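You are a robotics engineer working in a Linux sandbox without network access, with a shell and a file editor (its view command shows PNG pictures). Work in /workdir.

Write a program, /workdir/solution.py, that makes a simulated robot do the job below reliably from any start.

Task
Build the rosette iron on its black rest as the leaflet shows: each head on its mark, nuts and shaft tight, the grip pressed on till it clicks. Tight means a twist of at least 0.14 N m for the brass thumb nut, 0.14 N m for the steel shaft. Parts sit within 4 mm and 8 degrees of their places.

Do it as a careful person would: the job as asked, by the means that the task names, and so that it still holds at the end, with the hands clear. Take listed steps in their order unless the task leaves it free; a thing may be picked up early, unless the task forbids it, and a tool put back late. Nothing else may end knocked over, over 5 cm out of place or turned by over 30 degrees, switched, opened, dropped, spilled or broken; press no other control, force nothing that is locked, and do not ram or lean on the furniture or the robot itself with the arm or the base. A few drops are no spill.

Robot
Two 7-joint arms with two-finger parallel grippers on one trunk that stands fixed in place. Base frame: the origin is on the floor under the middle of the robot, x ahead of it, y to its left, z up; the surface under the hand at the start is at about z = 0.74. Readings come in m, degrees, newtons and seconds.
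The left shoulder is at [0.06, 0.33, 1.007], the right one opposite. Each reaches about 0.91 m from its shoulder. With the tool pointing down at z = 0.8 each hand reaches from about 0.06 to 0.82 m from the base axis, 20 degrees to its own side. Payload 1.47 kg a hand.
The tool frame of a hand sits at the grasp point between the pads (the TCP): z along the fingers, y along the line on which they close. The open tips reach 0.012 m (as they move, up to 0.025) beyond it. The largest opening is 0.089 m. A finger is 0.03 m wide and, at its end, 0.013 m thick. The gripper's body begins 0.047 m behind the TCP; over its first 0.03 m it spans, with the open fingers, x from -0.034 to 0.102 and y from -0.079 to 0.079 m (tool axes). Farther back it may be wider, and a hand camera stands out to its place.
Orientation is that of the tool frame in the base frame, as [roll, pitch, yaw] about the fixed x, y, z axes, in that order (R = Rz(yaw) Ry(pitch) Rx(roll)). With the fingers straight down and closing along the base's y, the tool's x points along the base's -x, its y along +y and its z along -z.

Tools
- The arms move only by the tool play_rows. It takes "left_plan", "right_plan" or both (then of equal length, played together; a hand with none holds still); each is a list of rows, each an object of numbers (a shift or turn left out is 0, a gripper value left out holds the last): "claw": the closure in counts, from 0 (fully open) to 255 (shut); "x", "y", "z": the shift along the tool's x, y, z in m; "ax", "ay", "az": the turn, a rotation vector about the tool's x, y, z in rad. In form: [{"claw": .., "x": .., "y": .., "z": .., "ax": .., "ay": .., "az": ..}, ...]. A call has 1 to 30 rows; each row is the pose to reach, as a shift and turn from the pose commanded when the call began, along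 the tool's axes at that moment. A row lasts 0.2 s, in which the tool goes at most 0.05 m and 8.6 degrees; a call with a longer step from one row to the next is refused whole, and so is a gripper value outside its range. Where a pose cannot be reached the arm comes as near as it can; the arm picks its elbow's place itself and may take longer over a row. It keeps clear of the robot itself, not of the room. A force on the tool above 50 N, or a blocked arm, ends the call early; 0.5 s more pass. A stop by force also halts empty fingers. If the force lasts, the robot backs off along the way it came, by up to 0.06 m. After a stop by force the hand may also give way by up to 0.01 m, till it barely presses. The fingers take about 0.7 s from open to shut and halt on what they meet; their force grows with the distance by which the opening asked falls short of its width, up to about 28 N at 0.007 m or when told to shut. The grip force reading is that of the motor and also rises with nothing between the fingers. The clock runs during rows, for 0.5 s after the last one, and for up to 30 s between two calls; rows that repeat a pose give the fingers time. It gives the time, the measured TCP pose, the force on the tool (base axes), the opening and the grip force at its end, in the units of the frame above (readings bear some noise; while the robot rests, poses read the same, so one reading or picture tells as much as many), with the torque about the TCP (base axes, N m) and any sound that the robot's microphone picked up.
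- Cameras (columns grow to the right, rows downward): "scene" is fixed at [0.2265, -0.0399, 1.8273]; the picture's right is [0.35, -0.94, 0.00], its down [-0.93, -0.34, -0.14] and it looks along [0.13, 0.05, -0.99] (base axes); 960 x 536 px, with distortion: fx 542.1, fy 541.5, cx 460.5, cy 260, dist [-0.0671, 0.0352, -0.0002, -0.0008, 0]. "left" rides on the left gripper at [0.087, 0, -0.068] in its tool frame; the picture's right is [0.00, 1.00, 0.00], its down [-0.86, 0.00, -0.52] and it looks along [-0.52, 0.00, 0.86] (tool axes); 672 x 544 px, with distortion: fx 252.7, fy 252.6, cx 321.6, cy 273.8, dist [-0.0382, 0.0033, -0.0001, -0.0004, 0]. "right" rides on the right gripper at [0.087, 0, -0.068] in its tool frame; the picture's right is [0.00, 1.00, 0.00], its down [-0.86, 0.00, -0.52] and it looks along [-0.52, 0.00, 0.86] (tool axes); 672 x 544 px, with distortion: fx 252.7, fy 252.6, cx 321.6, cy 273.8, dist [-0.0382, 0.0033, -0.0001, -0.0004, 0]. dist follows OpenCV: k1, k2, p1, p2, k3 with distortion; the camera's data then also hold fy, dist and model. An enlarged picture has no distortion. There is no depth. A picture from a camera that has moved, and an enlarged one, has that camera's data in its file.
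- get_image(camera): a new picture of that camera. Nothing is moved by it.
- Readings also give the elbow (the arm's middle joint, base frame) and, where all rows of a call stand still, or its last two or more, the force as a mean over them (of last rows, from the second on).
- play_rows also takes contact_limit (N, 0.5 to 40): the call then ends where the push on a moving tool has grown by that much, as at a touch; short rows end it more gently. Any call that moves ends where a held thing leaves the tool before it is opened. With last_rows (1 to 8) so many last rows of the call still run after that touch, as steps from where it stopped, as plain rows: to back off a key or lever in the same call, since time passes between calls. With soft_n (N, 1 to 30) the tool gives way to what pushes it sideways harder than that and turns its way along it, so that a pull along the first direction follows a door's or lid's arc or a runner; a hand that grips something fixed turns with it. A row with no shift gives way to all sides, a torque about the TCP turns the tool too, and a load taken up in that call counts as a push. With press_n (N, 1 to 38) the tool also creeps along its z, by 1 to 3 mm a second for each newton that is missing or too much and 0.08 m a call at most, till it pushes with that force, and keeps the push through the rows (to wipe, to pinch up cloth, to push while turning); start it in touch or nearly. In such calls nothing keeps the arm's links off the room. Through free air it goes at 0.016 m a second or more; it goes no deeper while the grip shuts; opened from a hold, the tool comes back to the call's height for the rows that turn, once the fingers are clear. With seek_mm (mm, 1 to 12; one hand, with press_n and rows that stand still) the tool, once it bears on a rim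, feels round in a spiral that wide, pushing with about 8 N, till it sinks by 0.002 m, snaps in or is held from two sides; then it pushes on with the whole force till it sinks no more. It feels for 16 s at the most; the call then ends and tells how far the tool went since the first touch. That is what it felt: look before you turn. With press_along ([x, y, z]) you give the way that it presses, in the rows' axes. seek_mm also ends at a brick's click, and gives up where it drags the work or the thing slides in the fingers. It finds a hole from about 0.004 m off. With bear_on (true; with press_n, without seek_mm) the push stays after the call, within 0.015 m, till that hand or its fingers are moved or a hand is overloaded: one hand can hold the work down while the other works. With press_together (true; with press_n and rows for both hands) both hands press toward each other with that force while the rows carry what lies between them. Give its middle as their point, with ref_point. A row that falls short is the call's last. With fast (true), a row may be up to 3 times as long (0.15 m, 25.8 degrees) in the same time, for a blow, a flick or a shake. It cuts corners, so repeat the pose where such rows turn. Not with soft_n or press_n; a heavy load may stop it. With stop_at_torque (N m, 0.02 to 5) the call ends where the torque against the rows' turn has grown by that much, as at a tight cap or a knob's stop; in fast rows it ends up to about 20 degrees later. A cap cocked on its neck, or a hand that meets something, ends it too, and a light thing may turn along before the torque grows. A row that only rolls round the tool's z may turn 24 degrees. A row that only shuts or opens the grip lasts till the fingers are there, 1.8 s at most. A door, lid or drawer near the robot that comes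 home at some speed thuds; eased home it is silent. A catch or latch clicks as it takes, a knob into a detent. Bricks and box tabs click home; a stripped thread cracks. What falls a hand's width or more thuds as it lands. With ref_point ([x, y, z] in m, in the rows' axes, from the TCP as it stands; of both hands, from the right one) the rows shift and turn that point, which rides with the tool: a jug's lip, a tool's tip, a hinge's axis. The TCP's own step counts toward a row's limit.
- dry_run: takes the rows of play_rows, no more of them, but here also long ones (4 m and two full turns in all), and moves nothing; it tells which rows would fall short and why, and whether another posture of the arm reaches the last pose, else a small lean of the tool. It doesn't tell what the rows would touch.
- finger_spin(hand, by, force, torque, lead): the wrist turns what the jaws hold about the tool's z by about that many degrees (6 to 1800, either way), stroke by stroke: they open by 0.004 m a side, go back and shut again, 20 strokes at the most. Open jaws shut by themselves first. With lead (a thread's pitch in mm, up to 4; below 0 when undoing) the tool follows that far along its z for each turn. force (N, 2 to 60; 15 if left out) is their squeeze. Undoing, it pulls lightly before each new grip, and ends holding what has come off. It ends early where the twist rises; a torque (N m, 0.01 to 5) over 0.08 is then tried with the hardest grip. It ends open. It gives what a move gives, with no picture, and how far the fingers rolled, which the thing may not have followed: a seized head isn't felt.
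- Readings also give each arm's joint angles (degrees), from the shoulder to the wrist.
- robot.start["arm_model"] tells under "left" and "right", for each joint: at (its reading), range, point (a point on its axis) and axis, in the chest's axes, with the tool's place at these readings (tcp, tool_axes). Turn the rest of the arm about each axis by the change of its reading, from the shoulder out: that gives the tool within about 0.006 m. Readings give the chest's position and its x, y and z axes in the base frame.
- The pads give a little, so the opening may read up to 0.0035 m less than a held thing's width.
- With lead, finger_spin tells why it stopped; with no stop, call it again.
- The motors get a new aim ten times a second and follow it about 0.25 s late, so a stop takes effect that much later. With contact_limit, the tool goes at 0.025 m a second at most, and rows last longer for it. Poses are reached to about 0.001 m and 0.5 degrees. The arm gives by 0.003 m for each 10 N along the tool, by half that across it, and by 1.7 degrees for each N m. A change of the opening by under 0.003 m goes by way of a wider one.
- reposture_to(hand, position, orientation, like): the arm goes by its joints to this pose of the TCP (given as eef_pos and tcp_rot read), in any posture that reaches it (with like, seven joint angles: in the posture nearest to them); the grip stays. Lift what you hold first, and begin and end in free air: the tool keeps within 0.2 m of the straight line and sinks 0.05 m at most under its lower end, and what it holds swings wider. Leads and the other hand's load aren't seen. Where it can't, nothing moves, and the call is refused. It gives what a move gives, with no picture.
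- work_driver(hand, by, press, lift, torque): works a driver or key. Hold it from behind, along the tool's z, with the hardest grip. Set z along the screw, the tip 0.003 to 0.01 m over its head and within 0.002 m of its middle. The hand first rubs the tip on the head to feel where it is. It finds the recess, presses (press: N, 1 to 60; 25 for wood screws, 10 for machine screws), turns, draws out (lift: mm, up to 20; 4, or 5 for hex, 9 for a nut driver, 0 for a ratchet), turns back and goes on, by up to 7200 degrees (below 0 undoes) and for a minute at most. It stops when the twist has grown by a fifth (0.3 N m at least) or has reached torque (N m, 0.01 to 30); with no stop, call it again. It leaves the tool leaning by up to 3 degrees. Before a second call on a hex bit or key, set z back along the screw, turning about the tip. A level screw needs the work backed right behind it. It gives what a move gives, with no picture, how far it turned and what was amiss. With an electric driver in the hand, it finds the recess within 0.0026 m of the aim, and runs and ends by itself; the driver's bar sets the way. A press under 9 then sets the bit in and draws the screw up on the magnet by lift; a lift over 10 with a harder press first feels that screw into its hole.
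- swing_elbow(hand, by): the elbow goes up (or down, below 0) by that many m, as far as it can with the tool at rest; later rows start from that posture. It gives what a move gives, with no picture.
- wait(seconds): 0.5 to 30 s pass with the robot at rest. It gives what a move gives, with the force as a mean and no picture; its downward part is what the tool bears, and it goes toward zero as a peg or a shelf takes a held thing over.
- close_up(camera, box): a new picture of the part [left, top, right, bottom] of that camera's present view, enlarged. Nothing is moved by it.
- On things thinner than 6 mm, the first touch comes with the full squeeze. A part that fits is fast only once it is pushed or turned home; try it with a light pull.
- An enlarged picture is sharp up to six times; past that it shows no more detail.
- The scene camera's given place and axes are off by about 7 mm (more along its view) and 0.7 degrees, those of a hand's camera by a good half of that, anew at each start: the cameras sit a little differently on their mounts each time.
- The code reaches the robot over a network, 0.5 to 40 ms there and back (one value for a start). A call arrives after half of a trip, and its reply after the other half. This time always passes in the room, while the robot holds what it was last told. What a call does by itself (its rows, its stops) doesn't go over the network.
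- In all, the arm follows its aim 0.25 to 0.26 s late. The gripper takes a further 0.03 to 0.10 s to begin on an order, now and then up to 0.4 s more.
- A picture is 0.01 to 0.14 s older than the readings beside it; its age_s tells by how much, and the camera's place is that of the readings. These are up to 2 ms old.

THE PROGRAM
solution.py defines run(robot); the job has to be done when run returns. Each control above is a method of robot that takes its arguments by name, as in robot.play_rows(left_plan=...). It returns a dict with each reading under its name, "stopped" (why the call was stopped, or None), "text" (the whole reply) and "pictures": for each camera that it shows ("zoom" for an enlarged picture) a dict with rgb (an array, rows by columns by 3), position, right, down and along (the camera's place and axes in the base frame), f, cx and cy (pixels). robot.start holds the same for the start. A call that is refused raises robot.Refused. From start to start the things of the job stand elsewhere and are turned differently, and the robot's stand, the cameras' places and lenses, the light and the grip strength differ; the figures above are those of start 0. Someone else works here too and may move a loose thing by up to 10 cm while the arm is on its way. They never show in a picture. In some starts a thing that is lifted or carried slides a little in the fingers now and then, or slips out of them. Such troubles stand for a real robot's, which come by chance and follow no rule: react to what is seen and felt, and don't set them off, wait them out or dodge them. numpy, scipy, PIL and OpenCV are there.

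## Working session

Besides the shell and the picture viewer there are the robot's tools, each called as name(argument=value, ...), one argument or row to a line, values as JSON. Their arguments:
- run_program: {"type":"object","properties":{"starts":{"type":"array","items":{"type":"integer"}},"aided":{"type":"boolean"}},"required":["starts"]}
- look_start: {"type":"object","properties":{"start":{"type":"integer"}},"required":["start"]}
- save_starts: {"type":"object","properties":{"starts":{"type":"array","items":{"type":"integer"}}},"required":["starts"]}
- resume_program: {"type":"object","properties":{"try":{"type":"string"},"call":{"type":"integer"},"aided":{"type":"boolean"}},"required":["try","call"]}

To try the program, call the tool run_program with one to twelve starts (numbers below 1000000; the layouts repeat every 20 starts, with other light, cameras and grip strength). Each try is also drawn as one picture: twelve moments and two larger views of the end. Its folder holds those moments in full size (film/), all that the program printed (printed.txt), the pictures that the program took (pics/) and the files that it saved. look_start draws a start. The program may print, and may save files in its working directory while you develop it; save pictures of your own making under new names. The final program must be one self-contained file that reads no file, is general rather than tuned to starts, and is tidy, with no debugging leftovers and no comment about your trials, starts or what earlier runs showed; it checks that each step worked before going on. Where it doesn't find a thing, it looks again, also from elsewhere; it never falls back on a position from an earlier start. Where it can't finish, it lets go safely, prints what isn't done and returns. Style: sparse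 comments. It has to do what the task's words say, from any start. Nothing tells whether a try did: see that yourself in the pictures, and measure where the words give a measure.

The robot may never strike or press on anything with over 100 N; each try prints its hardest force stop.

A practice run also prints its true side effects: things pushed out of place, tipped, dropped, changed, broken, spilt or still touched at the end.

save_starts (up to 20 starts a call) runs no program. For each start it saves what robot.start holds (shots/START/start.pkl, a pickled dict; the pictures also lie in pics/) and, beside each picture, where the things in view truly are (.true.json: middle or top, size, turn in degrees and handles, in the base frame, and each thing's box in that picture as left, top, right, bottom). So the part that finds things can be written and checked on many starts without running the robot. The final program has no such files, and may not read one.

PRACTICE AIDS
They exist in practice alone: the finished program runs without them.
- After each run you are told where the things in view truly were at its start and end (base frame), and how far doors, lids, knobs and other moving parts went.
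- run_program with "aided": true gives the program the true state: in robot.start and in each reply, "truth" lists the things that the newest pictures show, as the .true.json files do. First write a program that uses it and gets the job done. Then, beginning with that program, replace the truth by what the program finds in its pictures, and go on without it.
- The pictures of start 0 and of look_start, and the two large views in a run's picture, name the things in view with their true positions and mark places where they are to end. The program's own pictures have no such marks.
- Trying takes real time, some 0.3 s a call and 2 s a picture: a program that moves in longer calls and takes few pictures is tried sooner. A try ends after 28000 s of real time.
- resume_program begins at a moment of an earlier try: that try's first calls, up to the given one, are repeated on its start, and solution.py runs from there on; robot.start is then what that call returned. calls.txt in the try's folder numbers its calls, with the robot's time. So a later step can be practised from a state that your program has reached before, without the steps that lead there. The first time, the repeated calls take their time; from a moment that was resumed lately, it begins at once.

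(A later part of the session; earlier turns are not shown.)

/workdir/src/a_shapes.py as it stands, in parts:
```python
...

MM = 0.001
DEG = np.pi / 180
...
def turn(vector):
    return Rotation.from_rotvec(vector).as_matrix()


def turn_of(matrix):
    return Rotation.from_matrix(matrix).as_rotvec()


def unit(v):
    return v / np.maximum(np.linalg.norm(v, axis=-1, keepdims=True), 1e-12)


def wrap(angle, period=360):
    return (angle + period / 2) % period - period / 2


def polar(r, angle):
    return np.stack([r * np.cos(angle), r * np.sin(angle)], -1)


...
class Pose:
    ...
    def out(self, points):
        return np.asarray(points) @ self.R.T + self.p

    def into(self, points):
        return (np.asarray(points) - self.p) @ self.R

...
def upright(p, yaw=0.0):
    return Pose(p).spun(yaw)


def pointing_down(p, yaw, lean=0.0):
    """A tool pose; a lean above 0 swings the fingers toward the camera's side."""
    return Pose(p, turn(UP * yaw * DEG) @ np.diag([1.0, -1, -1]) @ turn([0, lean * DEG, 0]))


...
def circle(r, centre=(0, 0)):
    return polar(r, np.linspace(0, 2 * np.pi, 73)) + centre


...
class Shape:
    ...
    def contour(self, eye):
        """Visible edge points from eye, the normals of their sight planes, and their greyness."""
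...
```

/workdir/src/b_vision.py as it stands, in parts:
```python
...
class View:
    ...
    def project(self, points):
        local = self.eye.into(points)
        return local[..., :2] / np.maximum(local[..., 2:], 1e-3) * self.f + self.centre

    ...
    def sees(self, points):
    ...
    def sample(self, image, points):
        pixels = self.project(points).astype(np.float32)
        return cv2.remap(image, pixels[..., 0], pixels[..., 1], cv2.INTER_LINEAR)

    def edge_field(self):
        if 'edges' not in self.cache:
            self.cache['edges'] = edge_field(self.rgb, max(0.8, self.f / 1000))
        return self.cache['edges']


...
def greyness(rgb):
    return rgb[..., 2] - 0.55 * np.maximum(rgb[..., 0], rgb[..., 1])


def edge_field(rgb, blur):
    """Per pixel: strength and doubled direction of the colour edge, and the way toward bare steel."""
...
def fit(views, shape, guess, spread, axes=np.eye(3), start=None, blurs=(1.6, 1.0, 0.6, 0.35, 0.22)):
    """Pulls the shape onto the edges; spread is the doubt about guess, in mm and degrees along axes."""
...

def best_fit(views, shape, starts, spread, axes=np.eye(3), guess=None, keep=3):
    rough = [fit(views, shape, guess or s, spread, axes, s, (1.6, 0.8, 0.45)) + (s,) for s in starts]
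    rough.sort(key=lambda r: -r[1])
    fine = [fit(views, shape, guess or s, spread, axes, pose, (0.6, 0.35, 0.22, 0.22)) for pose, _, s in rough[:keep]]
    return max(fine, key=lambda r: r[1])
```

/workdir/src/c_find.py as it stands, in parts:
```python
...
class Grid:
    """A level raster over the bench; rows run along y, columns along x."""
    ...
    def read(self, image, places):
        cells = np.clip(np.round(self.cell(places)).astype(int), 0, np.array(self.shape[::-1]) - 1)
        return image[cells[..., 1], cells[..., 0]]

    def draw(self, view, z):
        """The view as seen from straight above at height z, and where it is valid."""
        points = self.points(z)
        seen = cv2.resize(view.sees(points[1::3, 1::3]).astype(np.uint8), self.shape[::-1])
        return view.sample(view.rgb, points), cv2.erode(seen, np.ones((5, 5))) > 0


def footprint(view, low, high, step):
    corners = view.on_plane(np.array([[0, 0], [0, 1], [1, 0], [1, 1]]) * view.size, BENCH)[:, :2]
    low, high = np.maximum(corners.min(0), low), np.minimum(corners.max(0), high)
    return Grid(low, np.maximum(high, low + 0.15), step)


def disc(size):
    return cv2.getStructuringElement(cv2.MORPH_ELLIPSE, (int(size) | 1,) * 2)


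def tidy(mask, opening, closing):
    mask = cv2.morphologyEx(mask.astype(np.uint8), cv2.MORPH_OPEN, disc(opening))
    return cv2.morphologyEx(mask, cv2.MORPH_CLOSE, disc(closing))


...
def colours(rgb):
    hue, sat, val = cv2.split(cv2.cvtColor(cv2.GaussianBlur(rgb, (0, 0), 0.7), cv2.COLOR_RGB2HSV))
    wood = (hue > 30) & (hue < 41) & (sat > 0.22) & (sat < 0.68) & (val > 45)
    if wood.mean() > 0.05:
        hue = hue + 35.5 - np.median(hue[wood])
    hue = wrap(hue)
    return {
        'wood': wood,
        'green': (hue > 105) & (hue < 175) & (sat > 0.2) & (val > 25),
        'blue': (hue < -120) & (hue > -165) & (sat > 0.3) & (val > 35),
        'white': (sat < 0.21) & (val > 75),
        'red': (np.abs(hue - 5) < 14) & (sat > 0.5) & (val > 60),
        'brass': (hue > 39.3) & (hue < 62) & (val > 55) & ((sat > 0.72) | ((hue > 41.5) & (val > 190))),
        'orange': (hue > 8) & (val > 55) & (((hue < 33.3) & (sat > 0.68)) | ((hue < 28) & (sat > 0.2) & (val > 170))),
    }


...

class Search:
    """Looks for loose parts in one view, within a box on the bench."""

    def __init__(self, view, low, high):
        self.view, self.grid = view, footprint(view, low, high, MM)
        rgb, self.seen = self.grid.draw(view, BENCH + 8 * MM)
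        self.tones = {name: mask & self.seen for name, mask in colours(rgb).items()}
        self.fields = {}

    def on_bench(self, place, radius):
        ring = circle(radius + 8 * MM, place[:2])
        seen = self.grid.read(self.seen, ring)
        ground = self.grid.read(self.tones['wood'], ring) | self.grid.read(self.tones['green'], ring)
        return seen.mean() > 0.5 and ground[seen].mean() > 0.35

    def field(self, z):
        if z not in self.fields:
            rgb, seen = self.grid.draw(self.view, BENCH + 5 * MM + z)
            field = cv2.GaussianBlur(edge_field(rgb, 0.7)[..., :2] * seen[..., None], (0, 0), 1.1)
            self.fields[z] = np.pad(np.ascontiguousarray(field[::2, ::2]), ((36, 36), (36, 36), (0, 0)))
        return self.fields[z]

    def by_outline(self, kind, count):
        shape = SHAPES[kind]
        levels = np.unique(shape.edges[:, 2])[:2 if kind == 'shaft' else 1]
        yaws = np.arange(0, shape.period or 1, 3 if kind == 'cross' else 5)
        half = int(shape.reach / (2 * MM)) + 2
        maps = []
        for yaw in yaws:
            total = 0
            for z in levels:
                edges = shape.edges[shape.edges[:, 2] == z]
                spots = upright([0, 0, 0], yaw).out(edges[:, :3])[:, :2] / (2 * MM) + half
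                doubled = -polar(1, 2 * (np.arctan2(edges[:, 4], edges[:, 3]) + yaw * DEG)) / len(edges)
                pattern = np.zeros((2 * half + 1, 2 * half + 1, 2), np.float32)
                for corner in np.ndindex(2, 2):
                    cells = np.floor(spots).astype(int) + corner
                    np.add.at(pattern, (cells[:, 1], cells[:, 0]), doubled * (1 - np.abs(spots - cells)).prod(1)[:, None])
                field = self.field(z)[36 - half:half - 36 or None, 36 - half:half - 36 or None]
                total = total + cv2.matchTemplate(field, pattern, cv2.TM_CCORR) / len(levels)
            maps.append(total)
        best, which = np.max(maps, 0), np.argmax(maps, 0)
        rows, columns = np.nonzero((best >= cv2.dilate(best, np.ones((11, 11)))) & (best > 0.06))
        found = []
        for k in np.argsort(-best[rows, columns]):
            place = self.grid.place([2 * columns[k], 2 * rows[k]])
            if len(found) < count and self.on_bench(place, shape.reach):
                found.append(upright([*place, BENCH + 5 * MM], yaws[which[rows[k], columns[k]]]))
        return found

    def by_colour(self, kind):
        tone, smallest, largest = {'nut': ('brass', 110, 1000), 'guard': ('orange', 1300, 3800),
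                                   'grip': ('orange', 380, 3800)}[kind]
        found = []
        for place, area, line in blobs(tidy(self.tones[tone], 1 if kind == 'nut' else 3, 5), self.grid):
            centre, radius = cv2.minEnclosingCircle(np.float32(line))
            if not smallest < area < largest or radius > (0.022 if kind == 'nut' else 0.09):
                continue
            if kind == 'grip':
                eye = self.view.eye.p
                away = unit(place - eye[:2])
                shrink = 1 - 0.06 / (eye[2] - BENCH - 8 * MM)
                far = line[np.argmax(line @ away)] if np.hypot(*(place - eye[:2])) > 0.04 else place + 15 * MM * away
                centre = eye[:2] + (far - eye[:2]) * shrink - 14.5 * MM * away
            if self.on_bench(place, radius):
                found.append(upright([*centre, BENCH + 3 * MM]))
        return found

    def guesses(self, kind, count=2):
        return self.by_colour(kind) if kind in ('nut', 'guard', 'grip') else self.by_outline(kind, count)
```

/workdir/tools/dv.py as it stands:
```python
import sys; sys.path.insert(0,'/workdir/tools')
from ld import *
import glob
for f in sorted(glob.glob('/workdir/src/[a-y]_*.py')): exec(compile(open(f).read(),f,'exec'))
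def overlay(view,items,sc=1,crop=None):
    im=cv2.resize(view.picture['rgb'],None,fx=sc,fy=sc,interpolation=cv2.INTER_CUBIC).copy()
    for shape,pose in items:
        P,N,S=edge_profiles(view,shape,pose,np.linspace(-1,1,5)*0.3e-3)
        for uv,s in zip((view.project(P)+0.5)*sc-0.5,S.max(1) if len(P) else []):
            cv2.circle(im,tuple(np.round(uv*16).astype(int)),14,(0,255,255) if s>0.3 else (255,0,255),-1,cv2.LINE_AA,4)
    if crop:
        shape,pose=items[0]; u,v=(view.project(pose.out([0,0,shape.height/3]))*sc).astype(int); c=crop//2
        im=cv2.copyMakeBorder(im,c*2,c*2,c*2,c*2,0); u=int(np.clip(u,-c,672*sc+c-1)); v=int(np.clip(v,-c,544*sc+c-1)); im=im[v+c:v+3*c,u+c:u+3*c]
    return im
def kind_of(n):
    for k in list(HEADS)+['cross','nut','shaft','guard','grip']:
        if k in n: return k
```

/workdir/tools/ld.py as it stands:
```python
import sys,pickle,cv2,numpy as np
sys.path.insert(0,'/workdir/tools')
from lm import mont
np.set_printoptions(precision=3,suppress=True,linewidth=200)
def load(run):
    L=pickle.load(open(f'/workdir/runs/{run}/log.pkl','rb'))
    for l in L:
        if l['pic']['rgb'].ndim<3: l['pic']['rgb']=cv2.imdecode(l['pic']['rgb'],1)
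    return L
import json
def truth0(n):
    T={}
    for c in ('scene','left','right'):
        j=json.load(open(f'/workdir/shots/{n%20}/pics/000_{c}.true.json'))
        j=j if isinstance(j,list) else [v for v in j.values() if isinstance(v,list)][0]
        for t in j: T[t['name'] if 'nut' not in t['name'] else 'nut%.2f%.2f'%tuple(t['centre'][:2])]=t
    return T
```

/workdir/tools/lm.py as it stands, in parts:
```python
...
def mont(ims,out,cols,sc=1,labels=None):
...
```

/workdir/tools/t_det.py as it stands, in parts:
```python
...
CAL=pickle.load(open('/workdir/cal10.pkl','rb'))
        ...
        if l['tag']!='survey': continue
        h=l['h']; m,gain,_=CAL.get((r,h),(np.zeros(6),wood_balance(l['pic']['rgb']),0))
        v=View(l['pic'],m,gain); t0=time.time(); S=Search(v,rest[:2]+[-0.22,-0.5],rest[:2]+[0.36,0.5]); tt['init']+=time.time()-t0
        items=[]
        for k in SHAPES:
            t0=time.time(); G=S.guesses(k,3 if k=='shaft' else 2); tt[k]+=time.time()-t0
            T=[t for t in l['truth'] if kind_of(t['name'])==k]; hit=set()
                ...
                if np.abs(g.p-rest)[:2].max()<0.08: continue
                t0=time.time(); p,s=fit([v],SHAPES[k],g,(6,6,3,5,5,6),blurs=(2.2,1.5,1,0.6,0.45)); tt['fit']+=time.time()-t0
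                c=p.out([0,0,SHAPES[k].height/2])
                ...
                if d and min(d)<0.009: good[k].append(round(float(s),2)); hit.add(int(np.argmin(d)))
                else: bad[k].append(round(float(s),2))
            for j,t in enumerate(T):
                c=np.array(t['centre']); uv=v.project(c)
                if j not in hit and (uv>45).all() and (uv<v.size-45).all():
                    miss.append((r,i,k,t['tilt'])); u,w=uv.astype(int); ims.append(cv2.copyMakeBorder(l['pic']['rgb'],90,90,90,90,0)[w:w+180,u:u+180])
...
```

View /workdir/v/a.png

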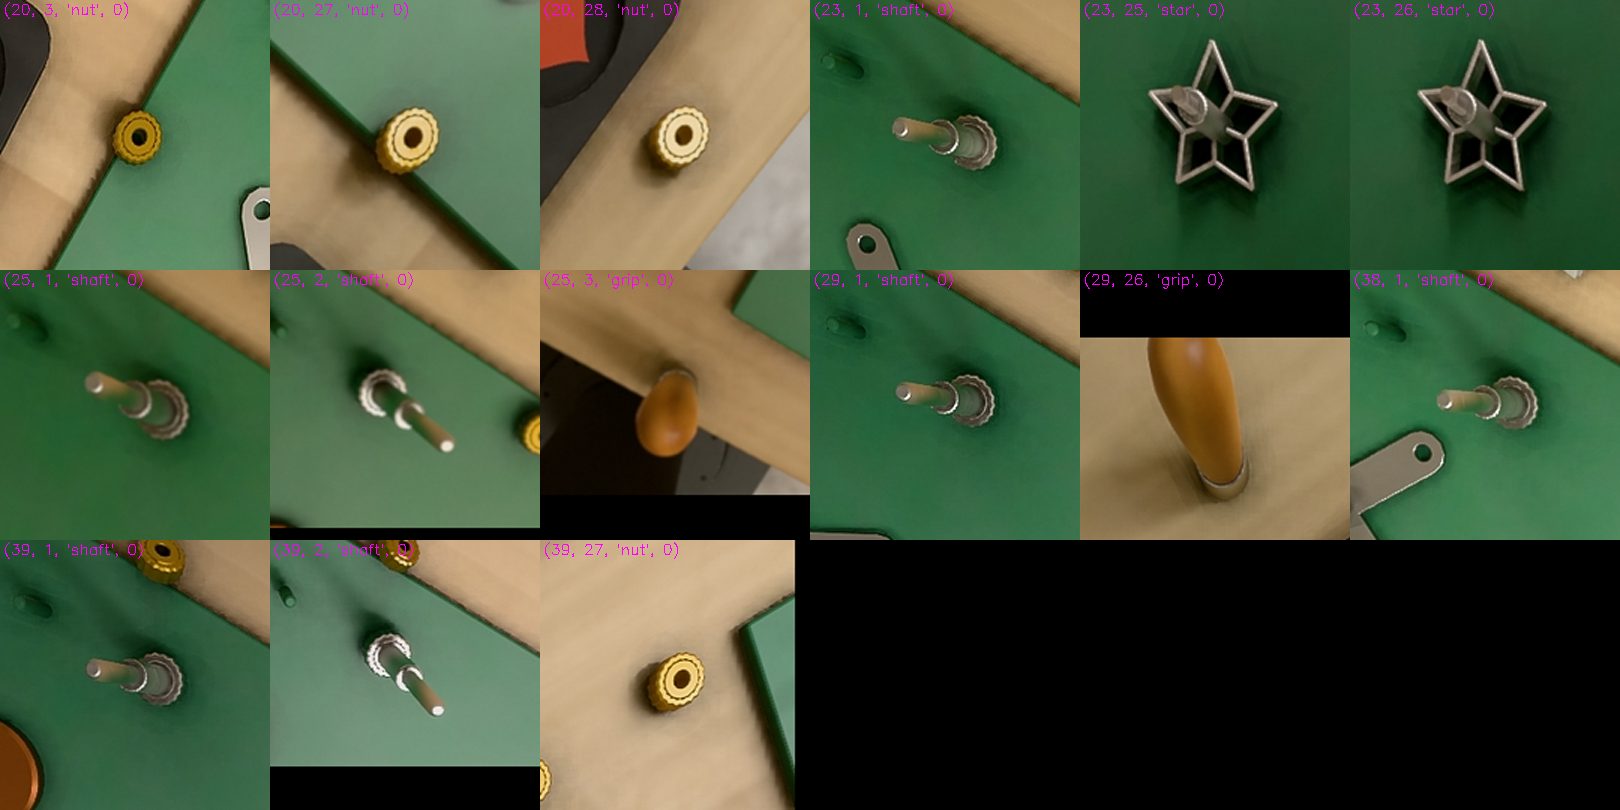

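```bash
cd /workdir; python3 - <<'E'
s=open('src/c_find.py').read()
a=s.index('class Search:')
s=s[:a]+'''class Search:
    """Looks for loose parts in one view, within a box on the bench."""

    # colour, (height, radius) of the discs that show it, least share
    DISCS = {'nut': ('brass', [(8, 10)], 0.22), 'guard': ('orange', [(9, 26)], 0.6),
             'grip': ('orange', [(20, 9), (42, 12), (66, 13), (78, 9)], 0.6),
             'shaft': ('grey', [(16, 12), (58, 6), (104, 3)], 0.08)}

    def __init__(self, view, low, high):
        self.view, self.grid = view, footprint(view, low, high, 2 * MM)
        self.tones = {name: mask.astype(np.float32) for name, mask in colours(view.rgb).items()}
        self.seen = view.sees(self.grid.points(BENCH + 4 * MM))
        self.ground = self.tone('wood', 0) + self.tone('green', 0) > 0.5
        self.spectra = {}

    def tone(self, name, z):
        return self.view.sample(self.tones[name], self.grid.points(BENCH + 4 * MM + z))

    def peaks(self, score, least, radius, count):
        rows, columns = np.nonzero((score >= cv2.dilate(score, disc(9))) & (score > least) & self.seen)
        found = []
        for k in np.argsort(-score[rows, columns]):
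            place = self.grid.place([columns[k], rows[k]])
            ring = circle(radius + 10 * MM, place)
            seen = self.grid.read(self.seen, ring)
            if seen.mean() > 0.4 and self.grid.read(self.ground, ring)[seen].mean() > 0.35:
                if all(np.hypot(*(place - other)) > 12 * MM for other, _ in found):
                    found.append((place, (rows[k], columns[k])))
            if len(found) == count:
                break
        return found

    def spectrum(self, z):
        if z not in self.spectra:
            fine = Grid(self.grid.low, self.grid.place(self.grid.shape[::-1]), MM)
            rgb, seen = fine.draw(self.view, BENCH + 5 * MM + z)
            field = cv2.GaussianBlur(edge_field(rgb, 0.7)[..., :2] * seen[..., None], (0, 0), 1.1)[::2, ::2]
            size = [cv2.getOptimalDFTSize(n + 34) for n in self.grid.shape]
            self.spectra[z] = cv2.dft(np.pad(field, [(0, a - b) for a, b in zip(size + [2], field.shape)]))
        return self.spectra[z]

    def by_outline(self, kind, count):
        shape = SHAPES[kind]
        edges = shape.edges[shape.edges[:, 2] == shape.edges[0, 2]]
        spectrum = self.spectrum(edges[0, 2])
        yaws = np.arange(0, shape.period, 3 if kind == 'cross' else 6)
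        maps = []
        for yaw in yaws:
            spots = upright([0, 0, 0], yaw).out(edges[:, :3])[:, :2] / self.grid.step
            doubled = -polar(1, 2 * (np.arctan2(edges[:, 4], edges[:, 3]) + yaw * DEG)) / len(edges)
            pattern = np.zeros_like(spectrum)
            for corner in np.ndindex(2, 2):
                cells = np.floor(spots).astype(int) + corner
                np.add.at(pattern, (cells[:, 1], cells[:, 0]), doubled * (1 - np.abs(spots - cells)).prod(1)[:, None])
            likeness = cv2.idft(cv2.mulSpectrums(spectrum, cv2.dft(pattern), 0, conjB=True), flags=cv2.DFT_SCALE)
            maps.append(likeness[:self.grid.shape[0], :self.grid.shape[1], 0])
        which = np.argmax(maps, 0)
        return [upright([*place, BENCH + 5 * MM], yaws[which[cell]])
                for place, cell in self.peaks(np.max(maps, 0), 0.12, shape.reach, count)]

    def by_colour(self, kind, count):
        tone, discs, least = self.DISCS[kind]
        shares = []
        for z, r in discs:
            layer = self.tone(tone, z * MM)
            shares.append(cv2.filter2D(layer, -1, disc(r) / disc(r).sum()))
            if kind == 'shaft':
                around = disc(r + 9) - np.pad(disc(r + 3), 3)
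                shares[-1] = np.clip(shares[-1] - cv2.filter2D(layer, -1, around / around.sum()), 0, 0.4)
        return [upright([*place, BENCH + 4 * MM])
                for place, _ in self.peaks(np.mean(shares, 0), least, SHAPES[kind].reach, count)]

    def guesses(self, kind, count=2):
        return self.by_colour(kind, count) if kind in self.DISCS else self.by_outline(kind, count)
'''
s=s.replace("""        'white': (sat < 0.21) & (val > 75),
""","""        'white': (sat < 0.21) & (val > 75),
        'grey': (sat < 0.27) & (val > 70),
""")
s=s.replace("(hue > 41.5) & (val > 190)","(hue > 40.5) & (hue < 55) & (val > 190)")
open('src/c_find.py','w').write(s)
s=open('src/b_vision.py').read()
a=s.index('def best_fit(')
s=s[:a]+'''def best_fit(views, shape, starts, spread, axes=np.eye(3), guess=None, keep=3):
    rough = [fit(views, shape, guess or s, spread, axes, s, (1.2, 0.7, 0.45)) + (s,) for s in starts]
    rough.sort(key=lambda r: -r[1])
    fine = [fit(views, shape, guess or s, spread, axes, pose, (0.5, 0.35, 0.22, 0.22)) for pose, _, s in rough[:keep]]
    return max(fine, key=lambda r: r[1])


def lattice(axes, *reaches, step=MM):
    """Shifts along the columns of axes, each up to its reach in mm."""
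    ticks = [np.arange(-round(r * MM / step), round(r * MM / step) + 1) * step for r in reaches]
    return np.stack(np.meshgrid(*ticks), -1).reshape(-1, 3) @ axes.T


def scan(views, shape, poses, shifts, count=3):
    """The few shifted poses whose edges are best seen."""
    scores = np.zeros((len(poses), len(shifts)))
    for view in views:
        sigma = 0.5 * MM * view.f / np.linalg.norm(poses[0].p - view.eye.p)
        field = cv2.GaussianBlur(view.edge_field()[..., :2], (0, 0), sigma)
        for row, pose in zip(scores, poses):
            points, normals, _ = shape.contour(pose.into(view.eye.p))
            points, normals = pose.out(points), normals @ pose.R.T
            seen = view.sees(points)
            if seen.any():
                nx, ny = unit(normals[seen] @ view.eye.R[:, :2]).T
                found = view.sample(field, shifts[:, None] + points[seen])
                row += (found[..., 0] @ (nx * nx - ny * ny) + found[..., 1] @ (2 * nx * ny)) / max(seen.sum(), 40)
    picked = []
    for _ in range(count):
        i, j = np.unravel_index(scores.argmax(), scores.shape)
        picked.append(Pose(poses[i].p + shifts[j], poses[i].R))
        scores[i, np.linalg.norm(shifts - shifts[j], axis=1) < 2.2 * MM] = -9
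    return picked
'''
open('src/b_vision.py','w').write(s)
s=open('tools/t_det.py').read()
s=s.replace("G=S.guesses(k,3 if k=='shaft' else 2)","G=S.guesses(k,{'shaft':3,'nut':6}.get(k,2))")
s=s.replace("p,s=fit([v],SHAPES[k],g,(6,6,3,5,5,6),blurs=(2.2,1.5,1,0.6,0.45))","p,s=best_fit([v],SHAPES[k],scan([v],SHAPES[k],[g],lattice(np.eye(3),6,6,0),2),(6,6,3,5,5,6),keep=1)")
s=s.replace("h=l['h'];","h=l['h']\n        if (r,h) not in CAL: continue\n        pass;")
open('tools/t_det.py','w').write(s)
E
python3 tools/t_det.py
```

```text
flower good [0.5, 0.52, 0.54, 0.57, 0.58, 0.59, 0.59, 0.6, 0.6, 0.63, 0.64, 0.64] 
    bad [0.27, 0.25, 0.24, 0.22, 0.22, 0.22, 0.21, 0.15, 0.14, 0.11] 17
wheel good [0.55, 0.58, 0.59, 0.6, 0.61, 0.61, 0.62, 0.62] 
    bad [0.26, 0.23, 0.22, 0.22, 0.21, 0.2, 0.19, 0.19, 0.19, 0.18] 33
star good [0.52, 0.52, 0.52, 0.53, 0.55, 0.55, 0.55, 0.56, 0.58, 0.58, 0.59] 
    bad [0.14, 0.13, 0.13, 0.12, 0.12, 0.11, 0.11, 0.11, 0.11, 0.11] 27
heart good [0.21, 0.5, 0.52, 0.53, 0.54, 0.58, 0.58, 0.59, 0.62, 0.63] 
    bad [0.22, 0.22, 0.19, 0.18, 0.18, 0.17, 0.17, 0.17, 0.16, 0.16] 67
cross good [0.51, 0.61, 0.62, 0.64, 0.64, 0.65, 0.65, 0.67, 0.67, 0.68, 0.69, 0.71, 0.72, 0.72, 0.72, 0.75] 
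    bad [0.18, 0.18, 0.16, 0.16, 0.15, 0.15, 0.14, 0.13, 0.13, 0.13] 24
nut good [0.16, 0.2, 0.2, 0.22, 0.23, 0.25, 0.26, 0.26, 0.29, 0.32, 0.33, 0.34, 0.35, 0.36, 0.36, 0.37, 0.37, 0.38, 0.39, 0.39, 0.39, 0.39, 0.39, 0.41, 0.43, 0.45, 0.46, 0.46, 0.46, 0.46, 0.46, 0.46, 0.46, 0.46, 0.47, 0.47, 0.48, 0.49, 0.49, 0.49, 0.49, 0.49, 0.49, 0.49, 0.5, 0.5, 0.5, 0.51, 0.52, 0.54, 0.54, 0.55, 0.55, 0.55, 0.56, 0.57, 0.6, 0.64] 
    bad [0.44, 0.42, 0.4, 0.35, 0.35, 0.31, 0.31, 0.31, 0.3, 0.29] 41
shaft good [0.11, 0.11, 0.37, 0.39, 0.4, 0.4, 0.5, 0.5, 0.52] 
    bad [0.25, 0.24, 0.22, 0.21, 0.2, 0.2, 0.2, 0.19, 0.19, 0.19] 111
guard good [0.45, 0.56, 0.57, 0.58, 0.59, 0.59, 0.59, 0.61, 0.63, 0.64, 0.64, 0.64, 0.64, 0.66, 0.68] 
    bad [] 0
grip good [0.32, 0.34, 0.37, 0.37, 0.41, 0.43, 0.44, 0.46] 
    bad [0.26, 0.26, 0.25, 0.25, 0.25, 0.24, 0.24, 0.24, 0.24, 0.23] 27
[(20, 1, 'shaft', 0), (20, 2, 'shaft', 0), (25, 3, 'grip', 0), (38, 2, 'shaft', 0), (39, 2, 'shaft', 0), (39, 2, 'grip', 0)]
{'init': 0.1, 'flower': 0.19, 'wheel': 0.06, 'fit': 1.36, 'star': 0.09, 'heart': 0.44, 'cross': 0.32, 'nut': 0.07, 'shaft': 0.08, 'guard': 0.03, 'grip': 0.08}
```

View /workdir/v/a.png

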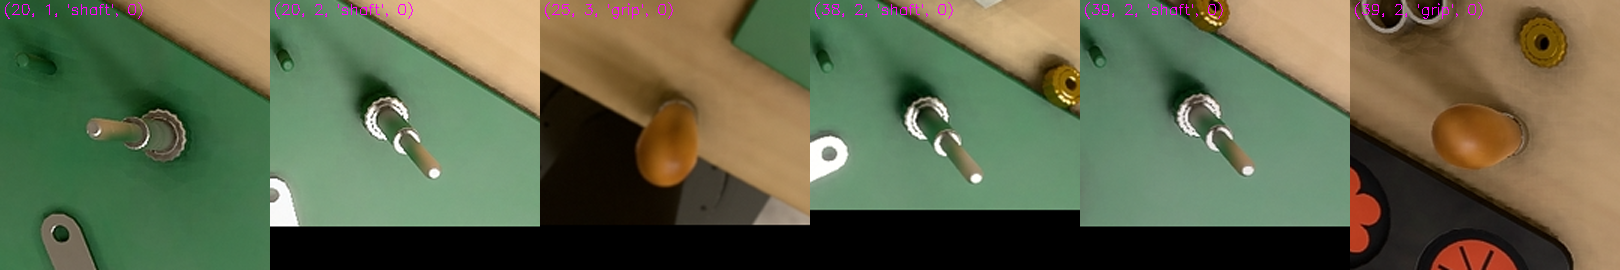

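```bash
cd /workdir; python3 - <<'E'
import sys,time; sys.path.insert(0,'/workdir/tools')
from dv import *
CAL=pickle.load(open('/workdir/cal10.pkl','rb')); ims=[]
for r,i,k in ((20,1,'shaft'),(20,2,'shaft'),(39,2,'shaft'),(39,2,'grip'),(38,0,'nut'),(20,0,'nut')):
    l=load(f'010_start{r}')[i]; m,gain,rest=CAL[r,l['h']]
    v=View(l['pic'],m,gain); S=Search(v,rest[:2]+[-0.22,-0.5],rest[:2]+[0.36,0.5])
    im=overlay(v,[(SHAPES[k],g) for g in S.guesses(k,6)])
    im[S.tones[S.DISCS[k][0]]>0]//=np.array([1,2,1],np.uint8); ims.append(im)
mont(ims,'v/a.png',3)
E
```

```text
(no output)
```

View /workdir/v/a.png

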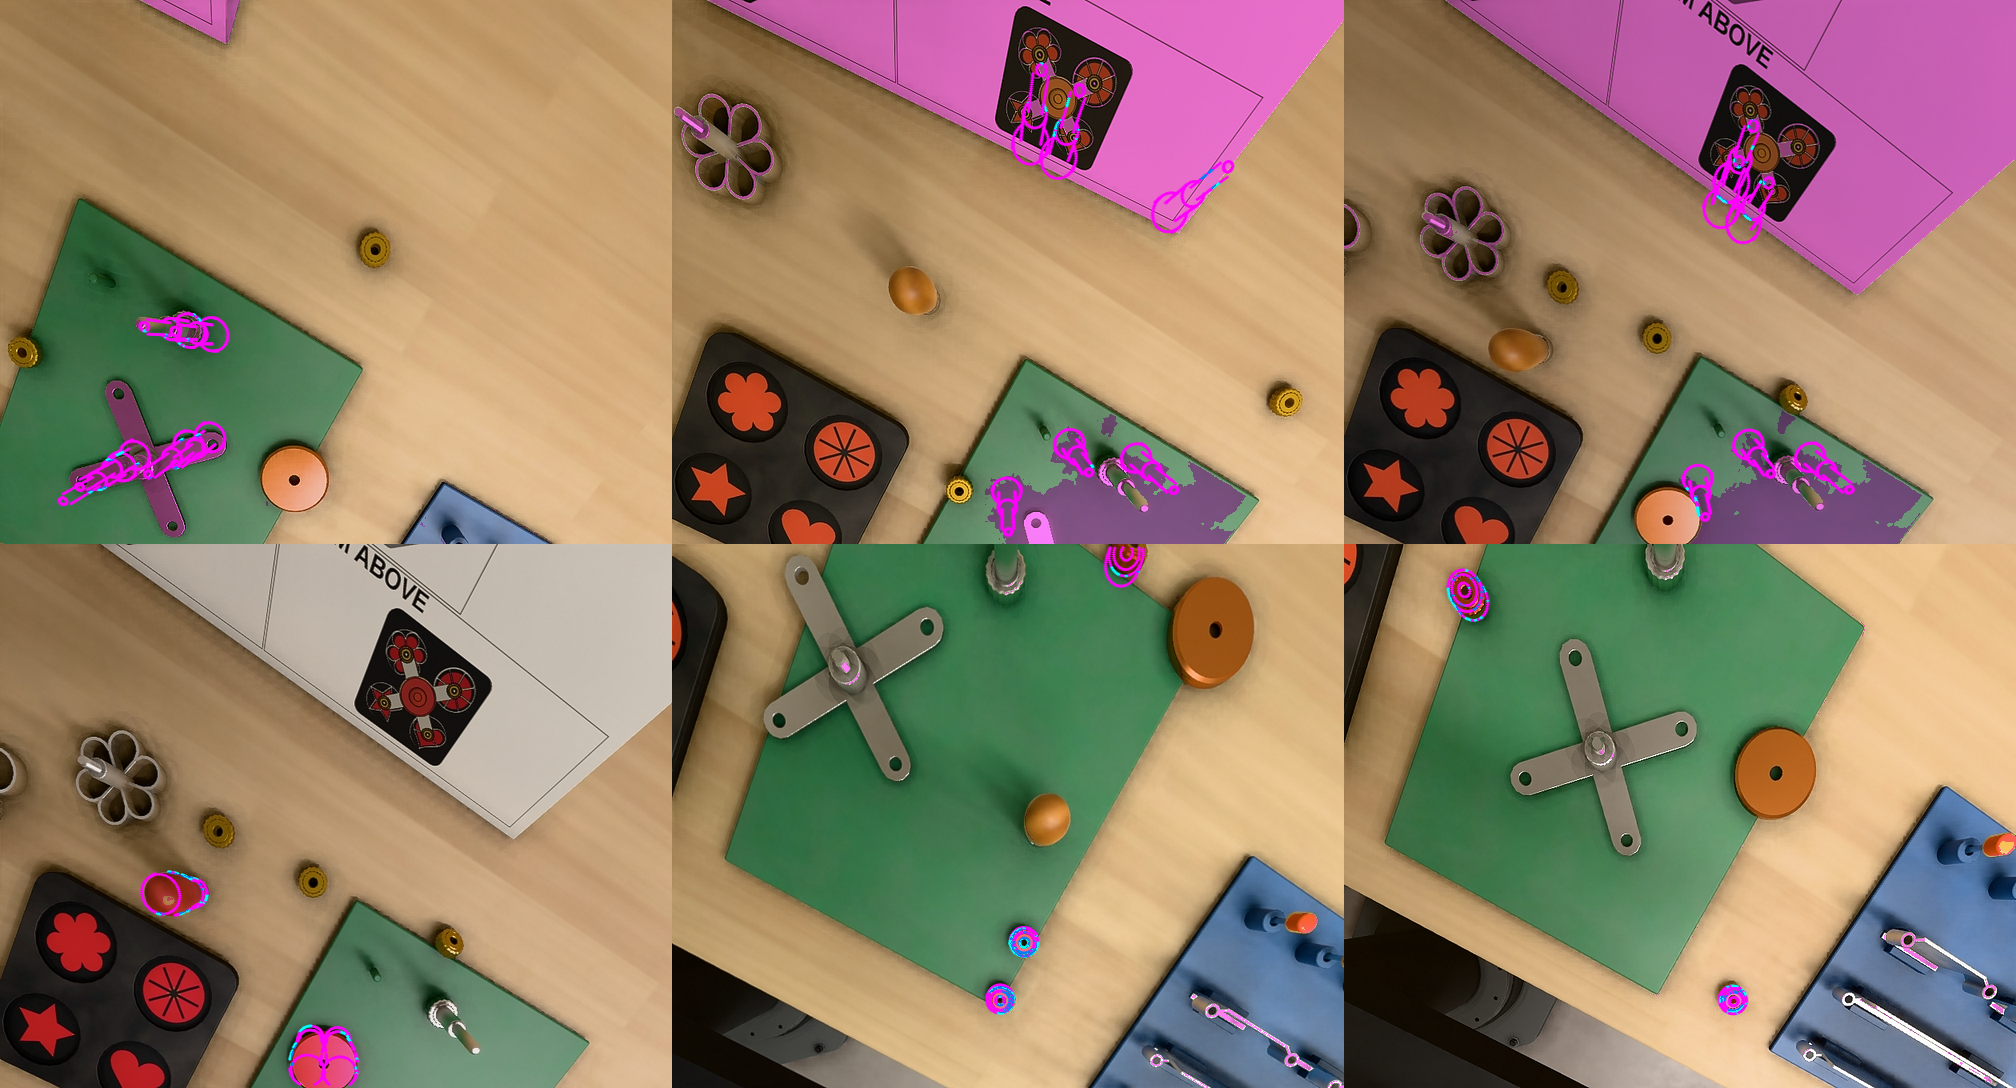

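```bash
cd /workdir; python3 - <<'E'
s=open('src/c_find.py').read()
s=s.replace("""            if kind == 'shaft':
                around = disc(r + 9) - np.pad(disc(r + 3), 3)
                shares[-1] = np.clip(shares[-1] - cv2.filter2D(layer, -1, around / around.sum()), 0, 0.4)
        return [upright([*place, BENCH + 4 * MM])
                for place, _ in self.peaks(np.mean(shares, 0), least, SHAPES[kind].reach, count)]
""","""        share = np.maximum(np.prod(shares, 0), 0) ** (1 / len(discs))
        return [upright([*place, BENCH + 4 * MM]) for place, _ in self.peaks(share, least, SHAPES[kind].reach, count)]
""")
s=s.replace("""        'grey': (sat < 0.27) & (val > 70),
""","")
s=s.replace("""        self.seen = view.sees""","""        width = max(5, 9 * MM * view.f / (view.eye.p[2] - BENCH))
        glint = cv2.morphologyEx(greyness(view.rgb), cv2.MORPH_TOPHAT, np.ones((int(width),) * 2))
        self.tones['glint'] = np.clip(glint / 25 - 0.4, 0, 1)
        self.seen = view.sees""")
s=s.replace("'shaft': ('grey', [(16, 12), (58, 6), (104, 3)], 0.08)","'shaft': ('glint', [(17, 12), (59, 7), (105, 4)], 0.12)")
s=s.replace("[seen].mean() > 0.35","[seen].mean() > 0.25")
open('src/c_find.py','w').write(s)
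s=open('tools/t_det.py').read()
s=s.replace("{'shaft':3,'nut':6}","{'shaft':4,'nut':6,'grip':5}")
s=s.replace("else: bad[k].append(round(float(s),2))","""else:
                    bad[k].append(round(float(s),2))
                    if k=='nut': u,w=v.project(g.p).astype(int); fims.append(cv2.copyMakeBorder(l['pic']['rgb'],90,90,90,90,0)[w+40:w+140,u+40:u+140]); fl.append('%.2f %.2f'%(s,share(S,g)))
                if k=='nut' and d and min(d)<0.009: gs.append(round(share(S,g),2))""")
s=s.replace("ims=[]\n","ims=[]; fims=[]; fl=[]; gs=[]\ndef share(S,g): return float(S.grid.read(cv2.filter2D(S.tone('brass',0.008),-1,disc(10)/disc(10).sum()),g.p))\n")
s+="\nprint(sorted(gs)[:15]); mont(fims,'/workdir/v/b.png',12,1.4,fl)"
open('tools/t_det.py','w').write(s)
E
python3 tools/t_det.py | tail -12
```

```text
    bad [0.18, 0.18, 0.16, 0.16, 0.15, 0.15, 0.14, 0.13, 0.13, 0.13] 24
nut good [0.16, 0.2, 0.23, 0.25, 0.26, 0.26, 0.29, 0.32, 0.33, 0.34, 0.35, 0.36, 0.36, 0.37, 0.37, 0.38, 0.39, 0.39, 0.39, 0.39, 0.39, 0.41, 0.43, 0.45, 0.46, 0.46, 0.46, 0.46, 0.46, 0.46, 0.46, 0.46, 0.47, 0.47, 0.48, 0.49, 0.49, 0.49, 0.49, 0.49, 0.49, 0.49, 0.5, 0.5, 0.51, 0.52, 0.54, 0.54, 0.55, 0.55, 0.56, 0.57, 0.6, 0.64] 
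    bad [0.44, 0.42, 0.4, 0.35, 0.35, 0.31, 0.31, 0.3, 0.24, 0.2] 59
shaft good [0.11, 0.12, 0.13, 0.14, 0.37, 0.39, 0.39, 0.4, 0.4, 0.52] 
    bad [0.28, 0.25, 0.23, 0.22, 0.21, 0.21, 0.21, 0.21, 0.2, 0.2] 123
guard good [0.45, 0.56, 0.57, 0.58, 0.59, 0.59, 0.59, 0.61, 0.63, 0.64, 0.64, 0.64, 0.64, 0.66, 0.68] 
    bad [] 0
grip good [0.32, 0.32, 0.34, 0.35, 0.37, 0.37, 0.38, 0.41, 0.43, 0.44, 0.46] 
    bad [0.26, 0.26, 0.25, 0.25, 0.25, 0.24, 0.24, 0.24, 0.24, 0.23] 27
[(20, 2, 'nut', 0), (20, 2, 'nut', 0), (20, 2, 'shaft', 0), (23, 2, 'shaft', 0), (29, 2, 'shaft', 0), (38, 2, 'nut', 35), (38, 2, 'shaft', 0), (39, 2, 'shaft', 0), (39, 3, 'nut', 44)]
{'init': 0.11, 'flower': 0.19, 'wheel': 0.06, 'fit': 1.34, 'star': 0.08, 'heart': 0.41, 'cross': 0.31, 'nut': 0.06, 'shaft': 0.06, 'guard': 0.03, 'grip': 0.07}
[0.24, 0.27, 0.36, 0.36, 0.49, 0.55, 0.56, 0.6, 0.62, 0.63, 0.65, 0.65, 0.66, 0.69, 0.7]
```

View /workdir/v/b.png

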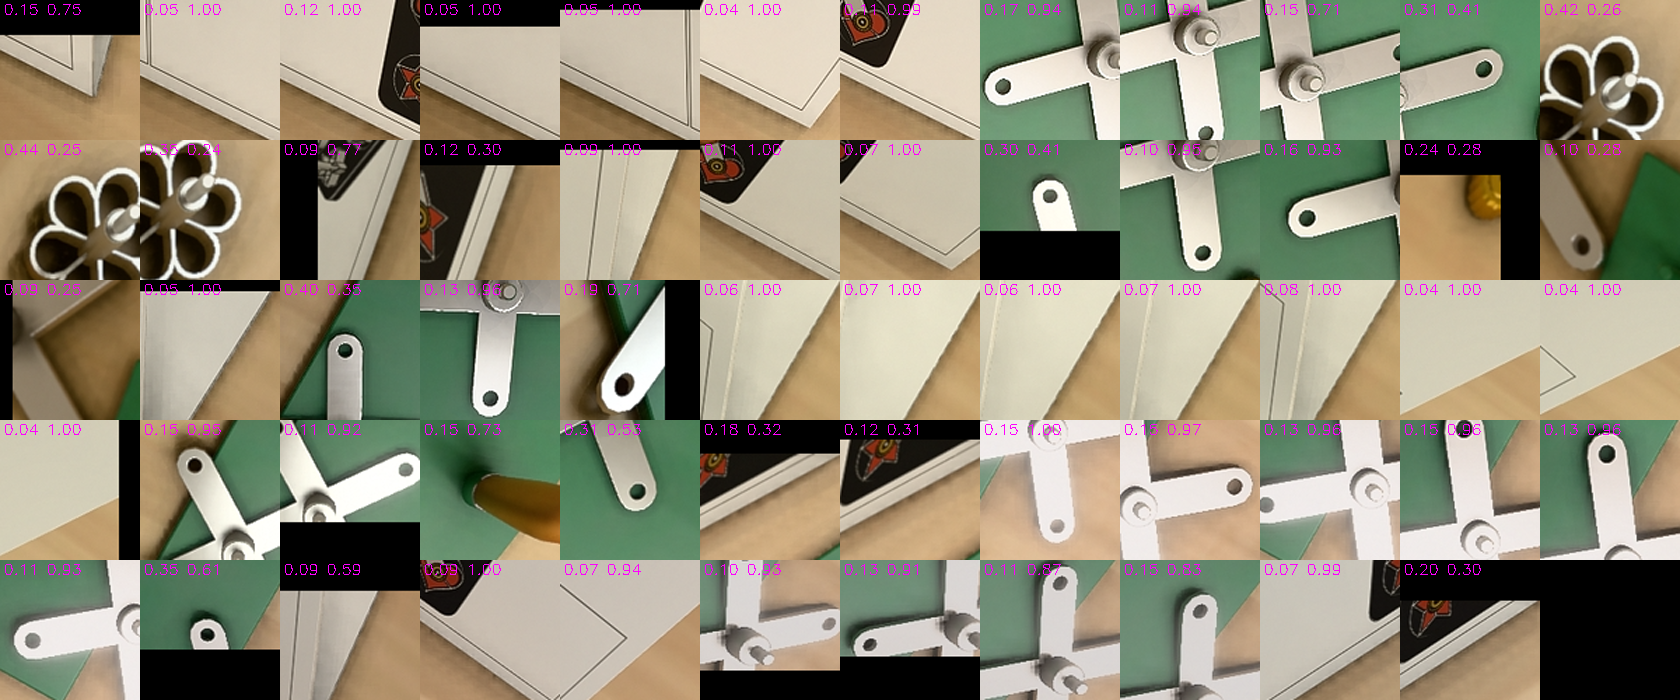

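```bash
cd /workdir; python3 - <<'E'
s=open('src/c_find.py').read()
s=s.replace("(hue > 40.5) & (hue < 55) & (val > 190)","(hue > 40.5) & (sat > 0.3) & (val > 190)")
s=s.replace("'white': (sat < 0.21) & (val > 75),","'white': (sat < np.where((hue > 105) & (hue < 175), 0.1, 0.21)) & (val > 75),")
s=s.replace("'green': (hue > 105) & (hue < 175) & (sat > 0.2) & (val > 25),","'green': (hue > 105) & (hue < 175) & (sat > 0.12) & (val > 25),")
s=s.replace("""        self.spectra = {}
""","""        self.paper = np.zeros(self.grid.shape, np.uint8)
        white = tidy(tidy(self.tone('white', 0) > 0.5, 1, 3), 19, 31)
        for line in cv2.findContours(white, cv2.RETR_EXTERNAL, cv2.CHAIN_APPROX_SIMPLE)[0]:
            cv2.fillConvexPoly(self.paper, cv2.convexHull(line), 1)
        self.open = self.seen & (cv2.dilate(self.paper, disc(7)) == 0)
        self.spectra = {}
""")
s=s.replace("(score > least) & self.seen)","(score > least) & self.open)")
open('src/c_find.py','w').write(s)
s=open('tools/t_det.py').read()
s=s.replace("if k=='nut': u,w","if k=='nutx': u,w").replace("if k=='nut' and d and","if k=='shaft' and d and min(d)<0.009 and s<0.3: fims.append(overlay(v,[(SHAPES[k],g),(SHAPES[k],p)],3,400)); fl.append(r)\n                if k=='nut' and d and").replace("mont(fims,'/workdir/v/b.png',12,1.4,fl)","fims and mont(fims,'/workdir/v/b.png',4,1,fl)")
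open('tools/t_det.py','w').write(s)
E
python3 tools/t_det.py | tail -11
```

```text
nut good [0.16, 0.2, 0.2, 0.22, 0.23, 0.25, 0.26, 0.26, 0.29, 0.32, 0.33, 0.34, 0.35, 0.36, 0.36, 0.37, 0.37, 0.38, 0.39, 0.39, 0.39, 0.39, 0.39, 0.41, 0.43, 0.45, 0.46, 0.46, 0.46, 0.46, 0.46, 0.46, 0.46, 0.46, 0.47, 0.47, 0.48, 0.49, 0.49, 0.49, 0.49, 0.49, 0.49, 0.49, 0.5, 0.5, 0.5, 0.51, 0.52, 0.54, 0.54, 0.55, 0.55, 0.55, 0.56, 0.57, 0.6, 0.64] 
    bad [0.24, 0.17, 0.15, 0.1, 0.09] 5
shaft good [0.11, 0.12, 0.13, 0.14, 0.37, 0.39, 0.39, 0.4, 0.4, 0.5, 0.5, 0.52, 0.52, 0.52] 
    bad [0.28, 0.25, 0.23, 0.22, 0.21, 0.21, 0.21, 0.2, 0.2, 0.2] 117
guard good [0.45, 0.56, 0.57, 0.58, 0.59, 0.59, 0.59, 0.61, 0.63, 0.64, 0.64, 0.64, 0.64, 0.66, 0.68] 
    bad [] 0
grip good [0.32, 0.32, 0.34, 0.35, 0.37, 0.37, 0.38, 0.41, 0.43, 0.44, 0.46] 
    bad [0.26, 0.26, 0.25, 0.25, 0.25, 0.24, 0.24, 0.24, 0.24, 0.23] 27
[(20, 2, 'shaft', 0), (39, 0, 'cross', 7)]
{'init': 0.13, 'flower': 0.18, 'wheel': 0.05, 'fit': 1.19, 'star': 0.07, 'heart': 0.38, 'cross': 0.3, 'nut': 0.02, 'shaft': 0.05, 'guard': 0.03, 'grip': 0.08}
[0.23, 0.24, 0.27, 0.36, 0.36, 0.49, 0.55, 0.56, 0.6, 0.62, 0.63, 0.63, 0.65, 0.65, 0.66]
```

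View /workdir/v/b.png

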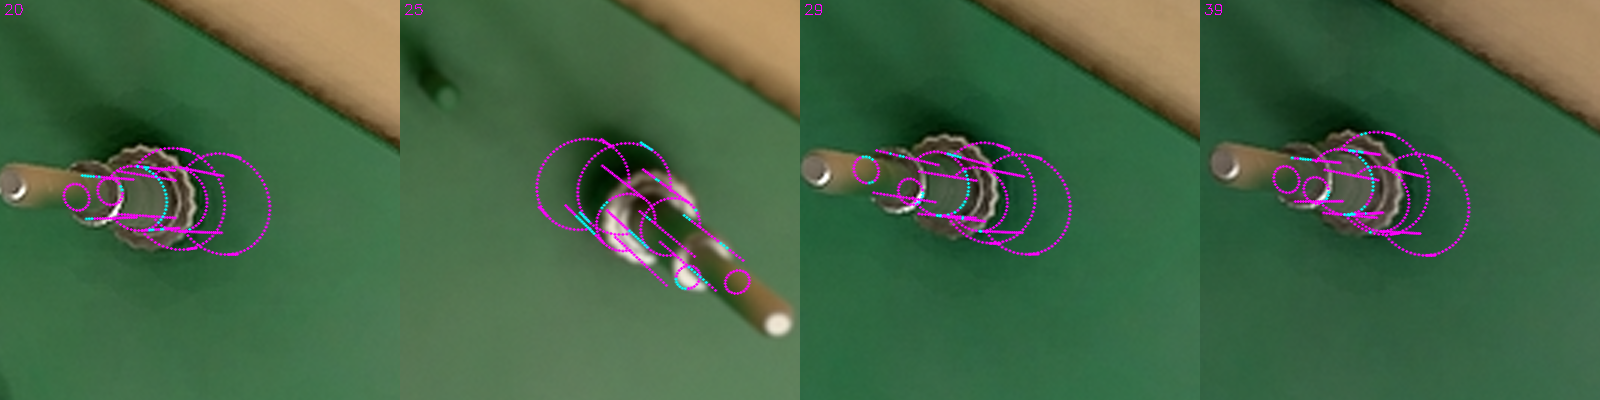

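```bash
cd /workdir; cat > exp/e8.py <<'E'

def fk(model, q):
    pose = Pose([0, 0, 0]); axes = []; points = []
    for axis, point, at, angle in zip(model['axis'], model['point'], model['at'], q):
        axes.append(pose.R @ axis); points.append(pose.out(point))
        R = turn(unit(np.array(axis)) * (angle - at) * DEG)
        pose = pose * Pose(point - R @ point, R)
    return pose * Pose(model['tcp'], np.array(model['tool_axes']).T), np.array(axes), np.array(points)
def ik(model, goal, q):
    q = np.array(q, float)
    for _ in range(40):
        pose, axes, points = fk(model, q)
        e = np.r_[goal.p - pose.p, 0.2*turn_of(goal.R @ pose.R.T)]
        J = np.c_[np.cross(axes, pose.p - points), 0.2*axes].T; J[:, 2] = 0
        q += np.clip(J.T @ np.linalg.solve(J @ J.T + 1e-4 * np.eye(6), e) / DEG, -20, 20)
    return q
def run(robot):
    s = robot.start
    def show(r, h, tag):
        print(tag, r['t'], r[h+'_eef_pos'], r[h+'_tcp_rot'], r[h+'_joint angles'], r[h+'_elbow'], [x for x in r['text'].split('\n') if not x.startswith(('t:','left_','right_','chest','left joints','right joints','stops so'))])
    def rep(h, p, yaw, lean=0):
        g = pointing_down(p, yaw, lean)
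        q = ik(s['arm_model'][h], Pose(g.p - s['chest position'], g.R), [0, 0, 0, 110, 0, 70, wrap(yaw) * (1 if h == 'left' else -1)])
        print('like', q.round(1))
        try:
            r = robot.reposture_to(hand=h, position=list(map(float, p)), orientation=Rotation.from_matrix(g.R).as_euler('xyz', degrees=True).tolist(), like=q.tolist())
            show(r, h, 'rep')
        except robot.Refused as e: print('refused', e)
    show(s, 'left', 's'); show(s, 'right', 's')
    rep('left', [0.45, 0.28, 1.0], 0); rep('right', [0.45, -0.33, 1.0], 0)
    rep('right', [0.45, -0.33, 1.0], 10); rep('right', [0.45, -0.1, 0.95], 150); rep('right', [0.45, -0.1, 0.95], -90); rep('right', [0.3, -0.35, 0.95], 0); rep('right', [0.5, -0.1, 0.93], 0)
    def play(rows, **kw):
        return robot.play_rows(right_plan=rows, **kw)
    o = []
    for i in range(14):
        r = play([{'x': 0.0002}]); o.append(r['right_eef_pos'] + r['right_tcp_rot'])
    print(np.array(o))
    o = []
    for i in range(8):
        r = play([{'y': 0.0003, 'z': 0.0002, 'az': 0.003}]); o.append(r['right_eef_pos'] + r['right_tcp_rot'])
    print(np.array(o))
    o = []
    for i in range(6):
        r = play([{'x': 0.01, 'y': 0.007}, {'x': 0.0002}]); o.append(r['right_eef_pos'] + r['right_tcp_rot'])
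    print(np.array(o))
    o = []
    for i in range(6):
        r = play([{'x': 0.0002, 'z': 0.003*(-1)**i}], contact_limit=5); o.append(r['right_eef_pos'] + r['right_tcp_rot'])
    print(np.array(o))
    show(play([{'y': 0.045*i} for i in range(1, 5)]), 'right', 'fast')
    for i in range(3): show(robot.wait(seconds=0.5), 'right', 'wait')
    show(play([{'az': 0.41*i} for i in range(1, 7)]), 'right', 'spin')
    show(robot.wait(seconds=0.5), 'right', 'wait')
    show(play([{'az': -0.41*i} for i in range(1, 12)]), 'right', 'spin')
    show(robot.wait(seconds=0.5), 'right', 'wait')
E
cat src/a_shapes.py exp/e8.py > solution.py; sed -i 's/^MM = 0.001/np.set_printoptions(suppress=True, linewidth=200)\nMM = 0.001/' solution.py
```

```text
(no output)
```

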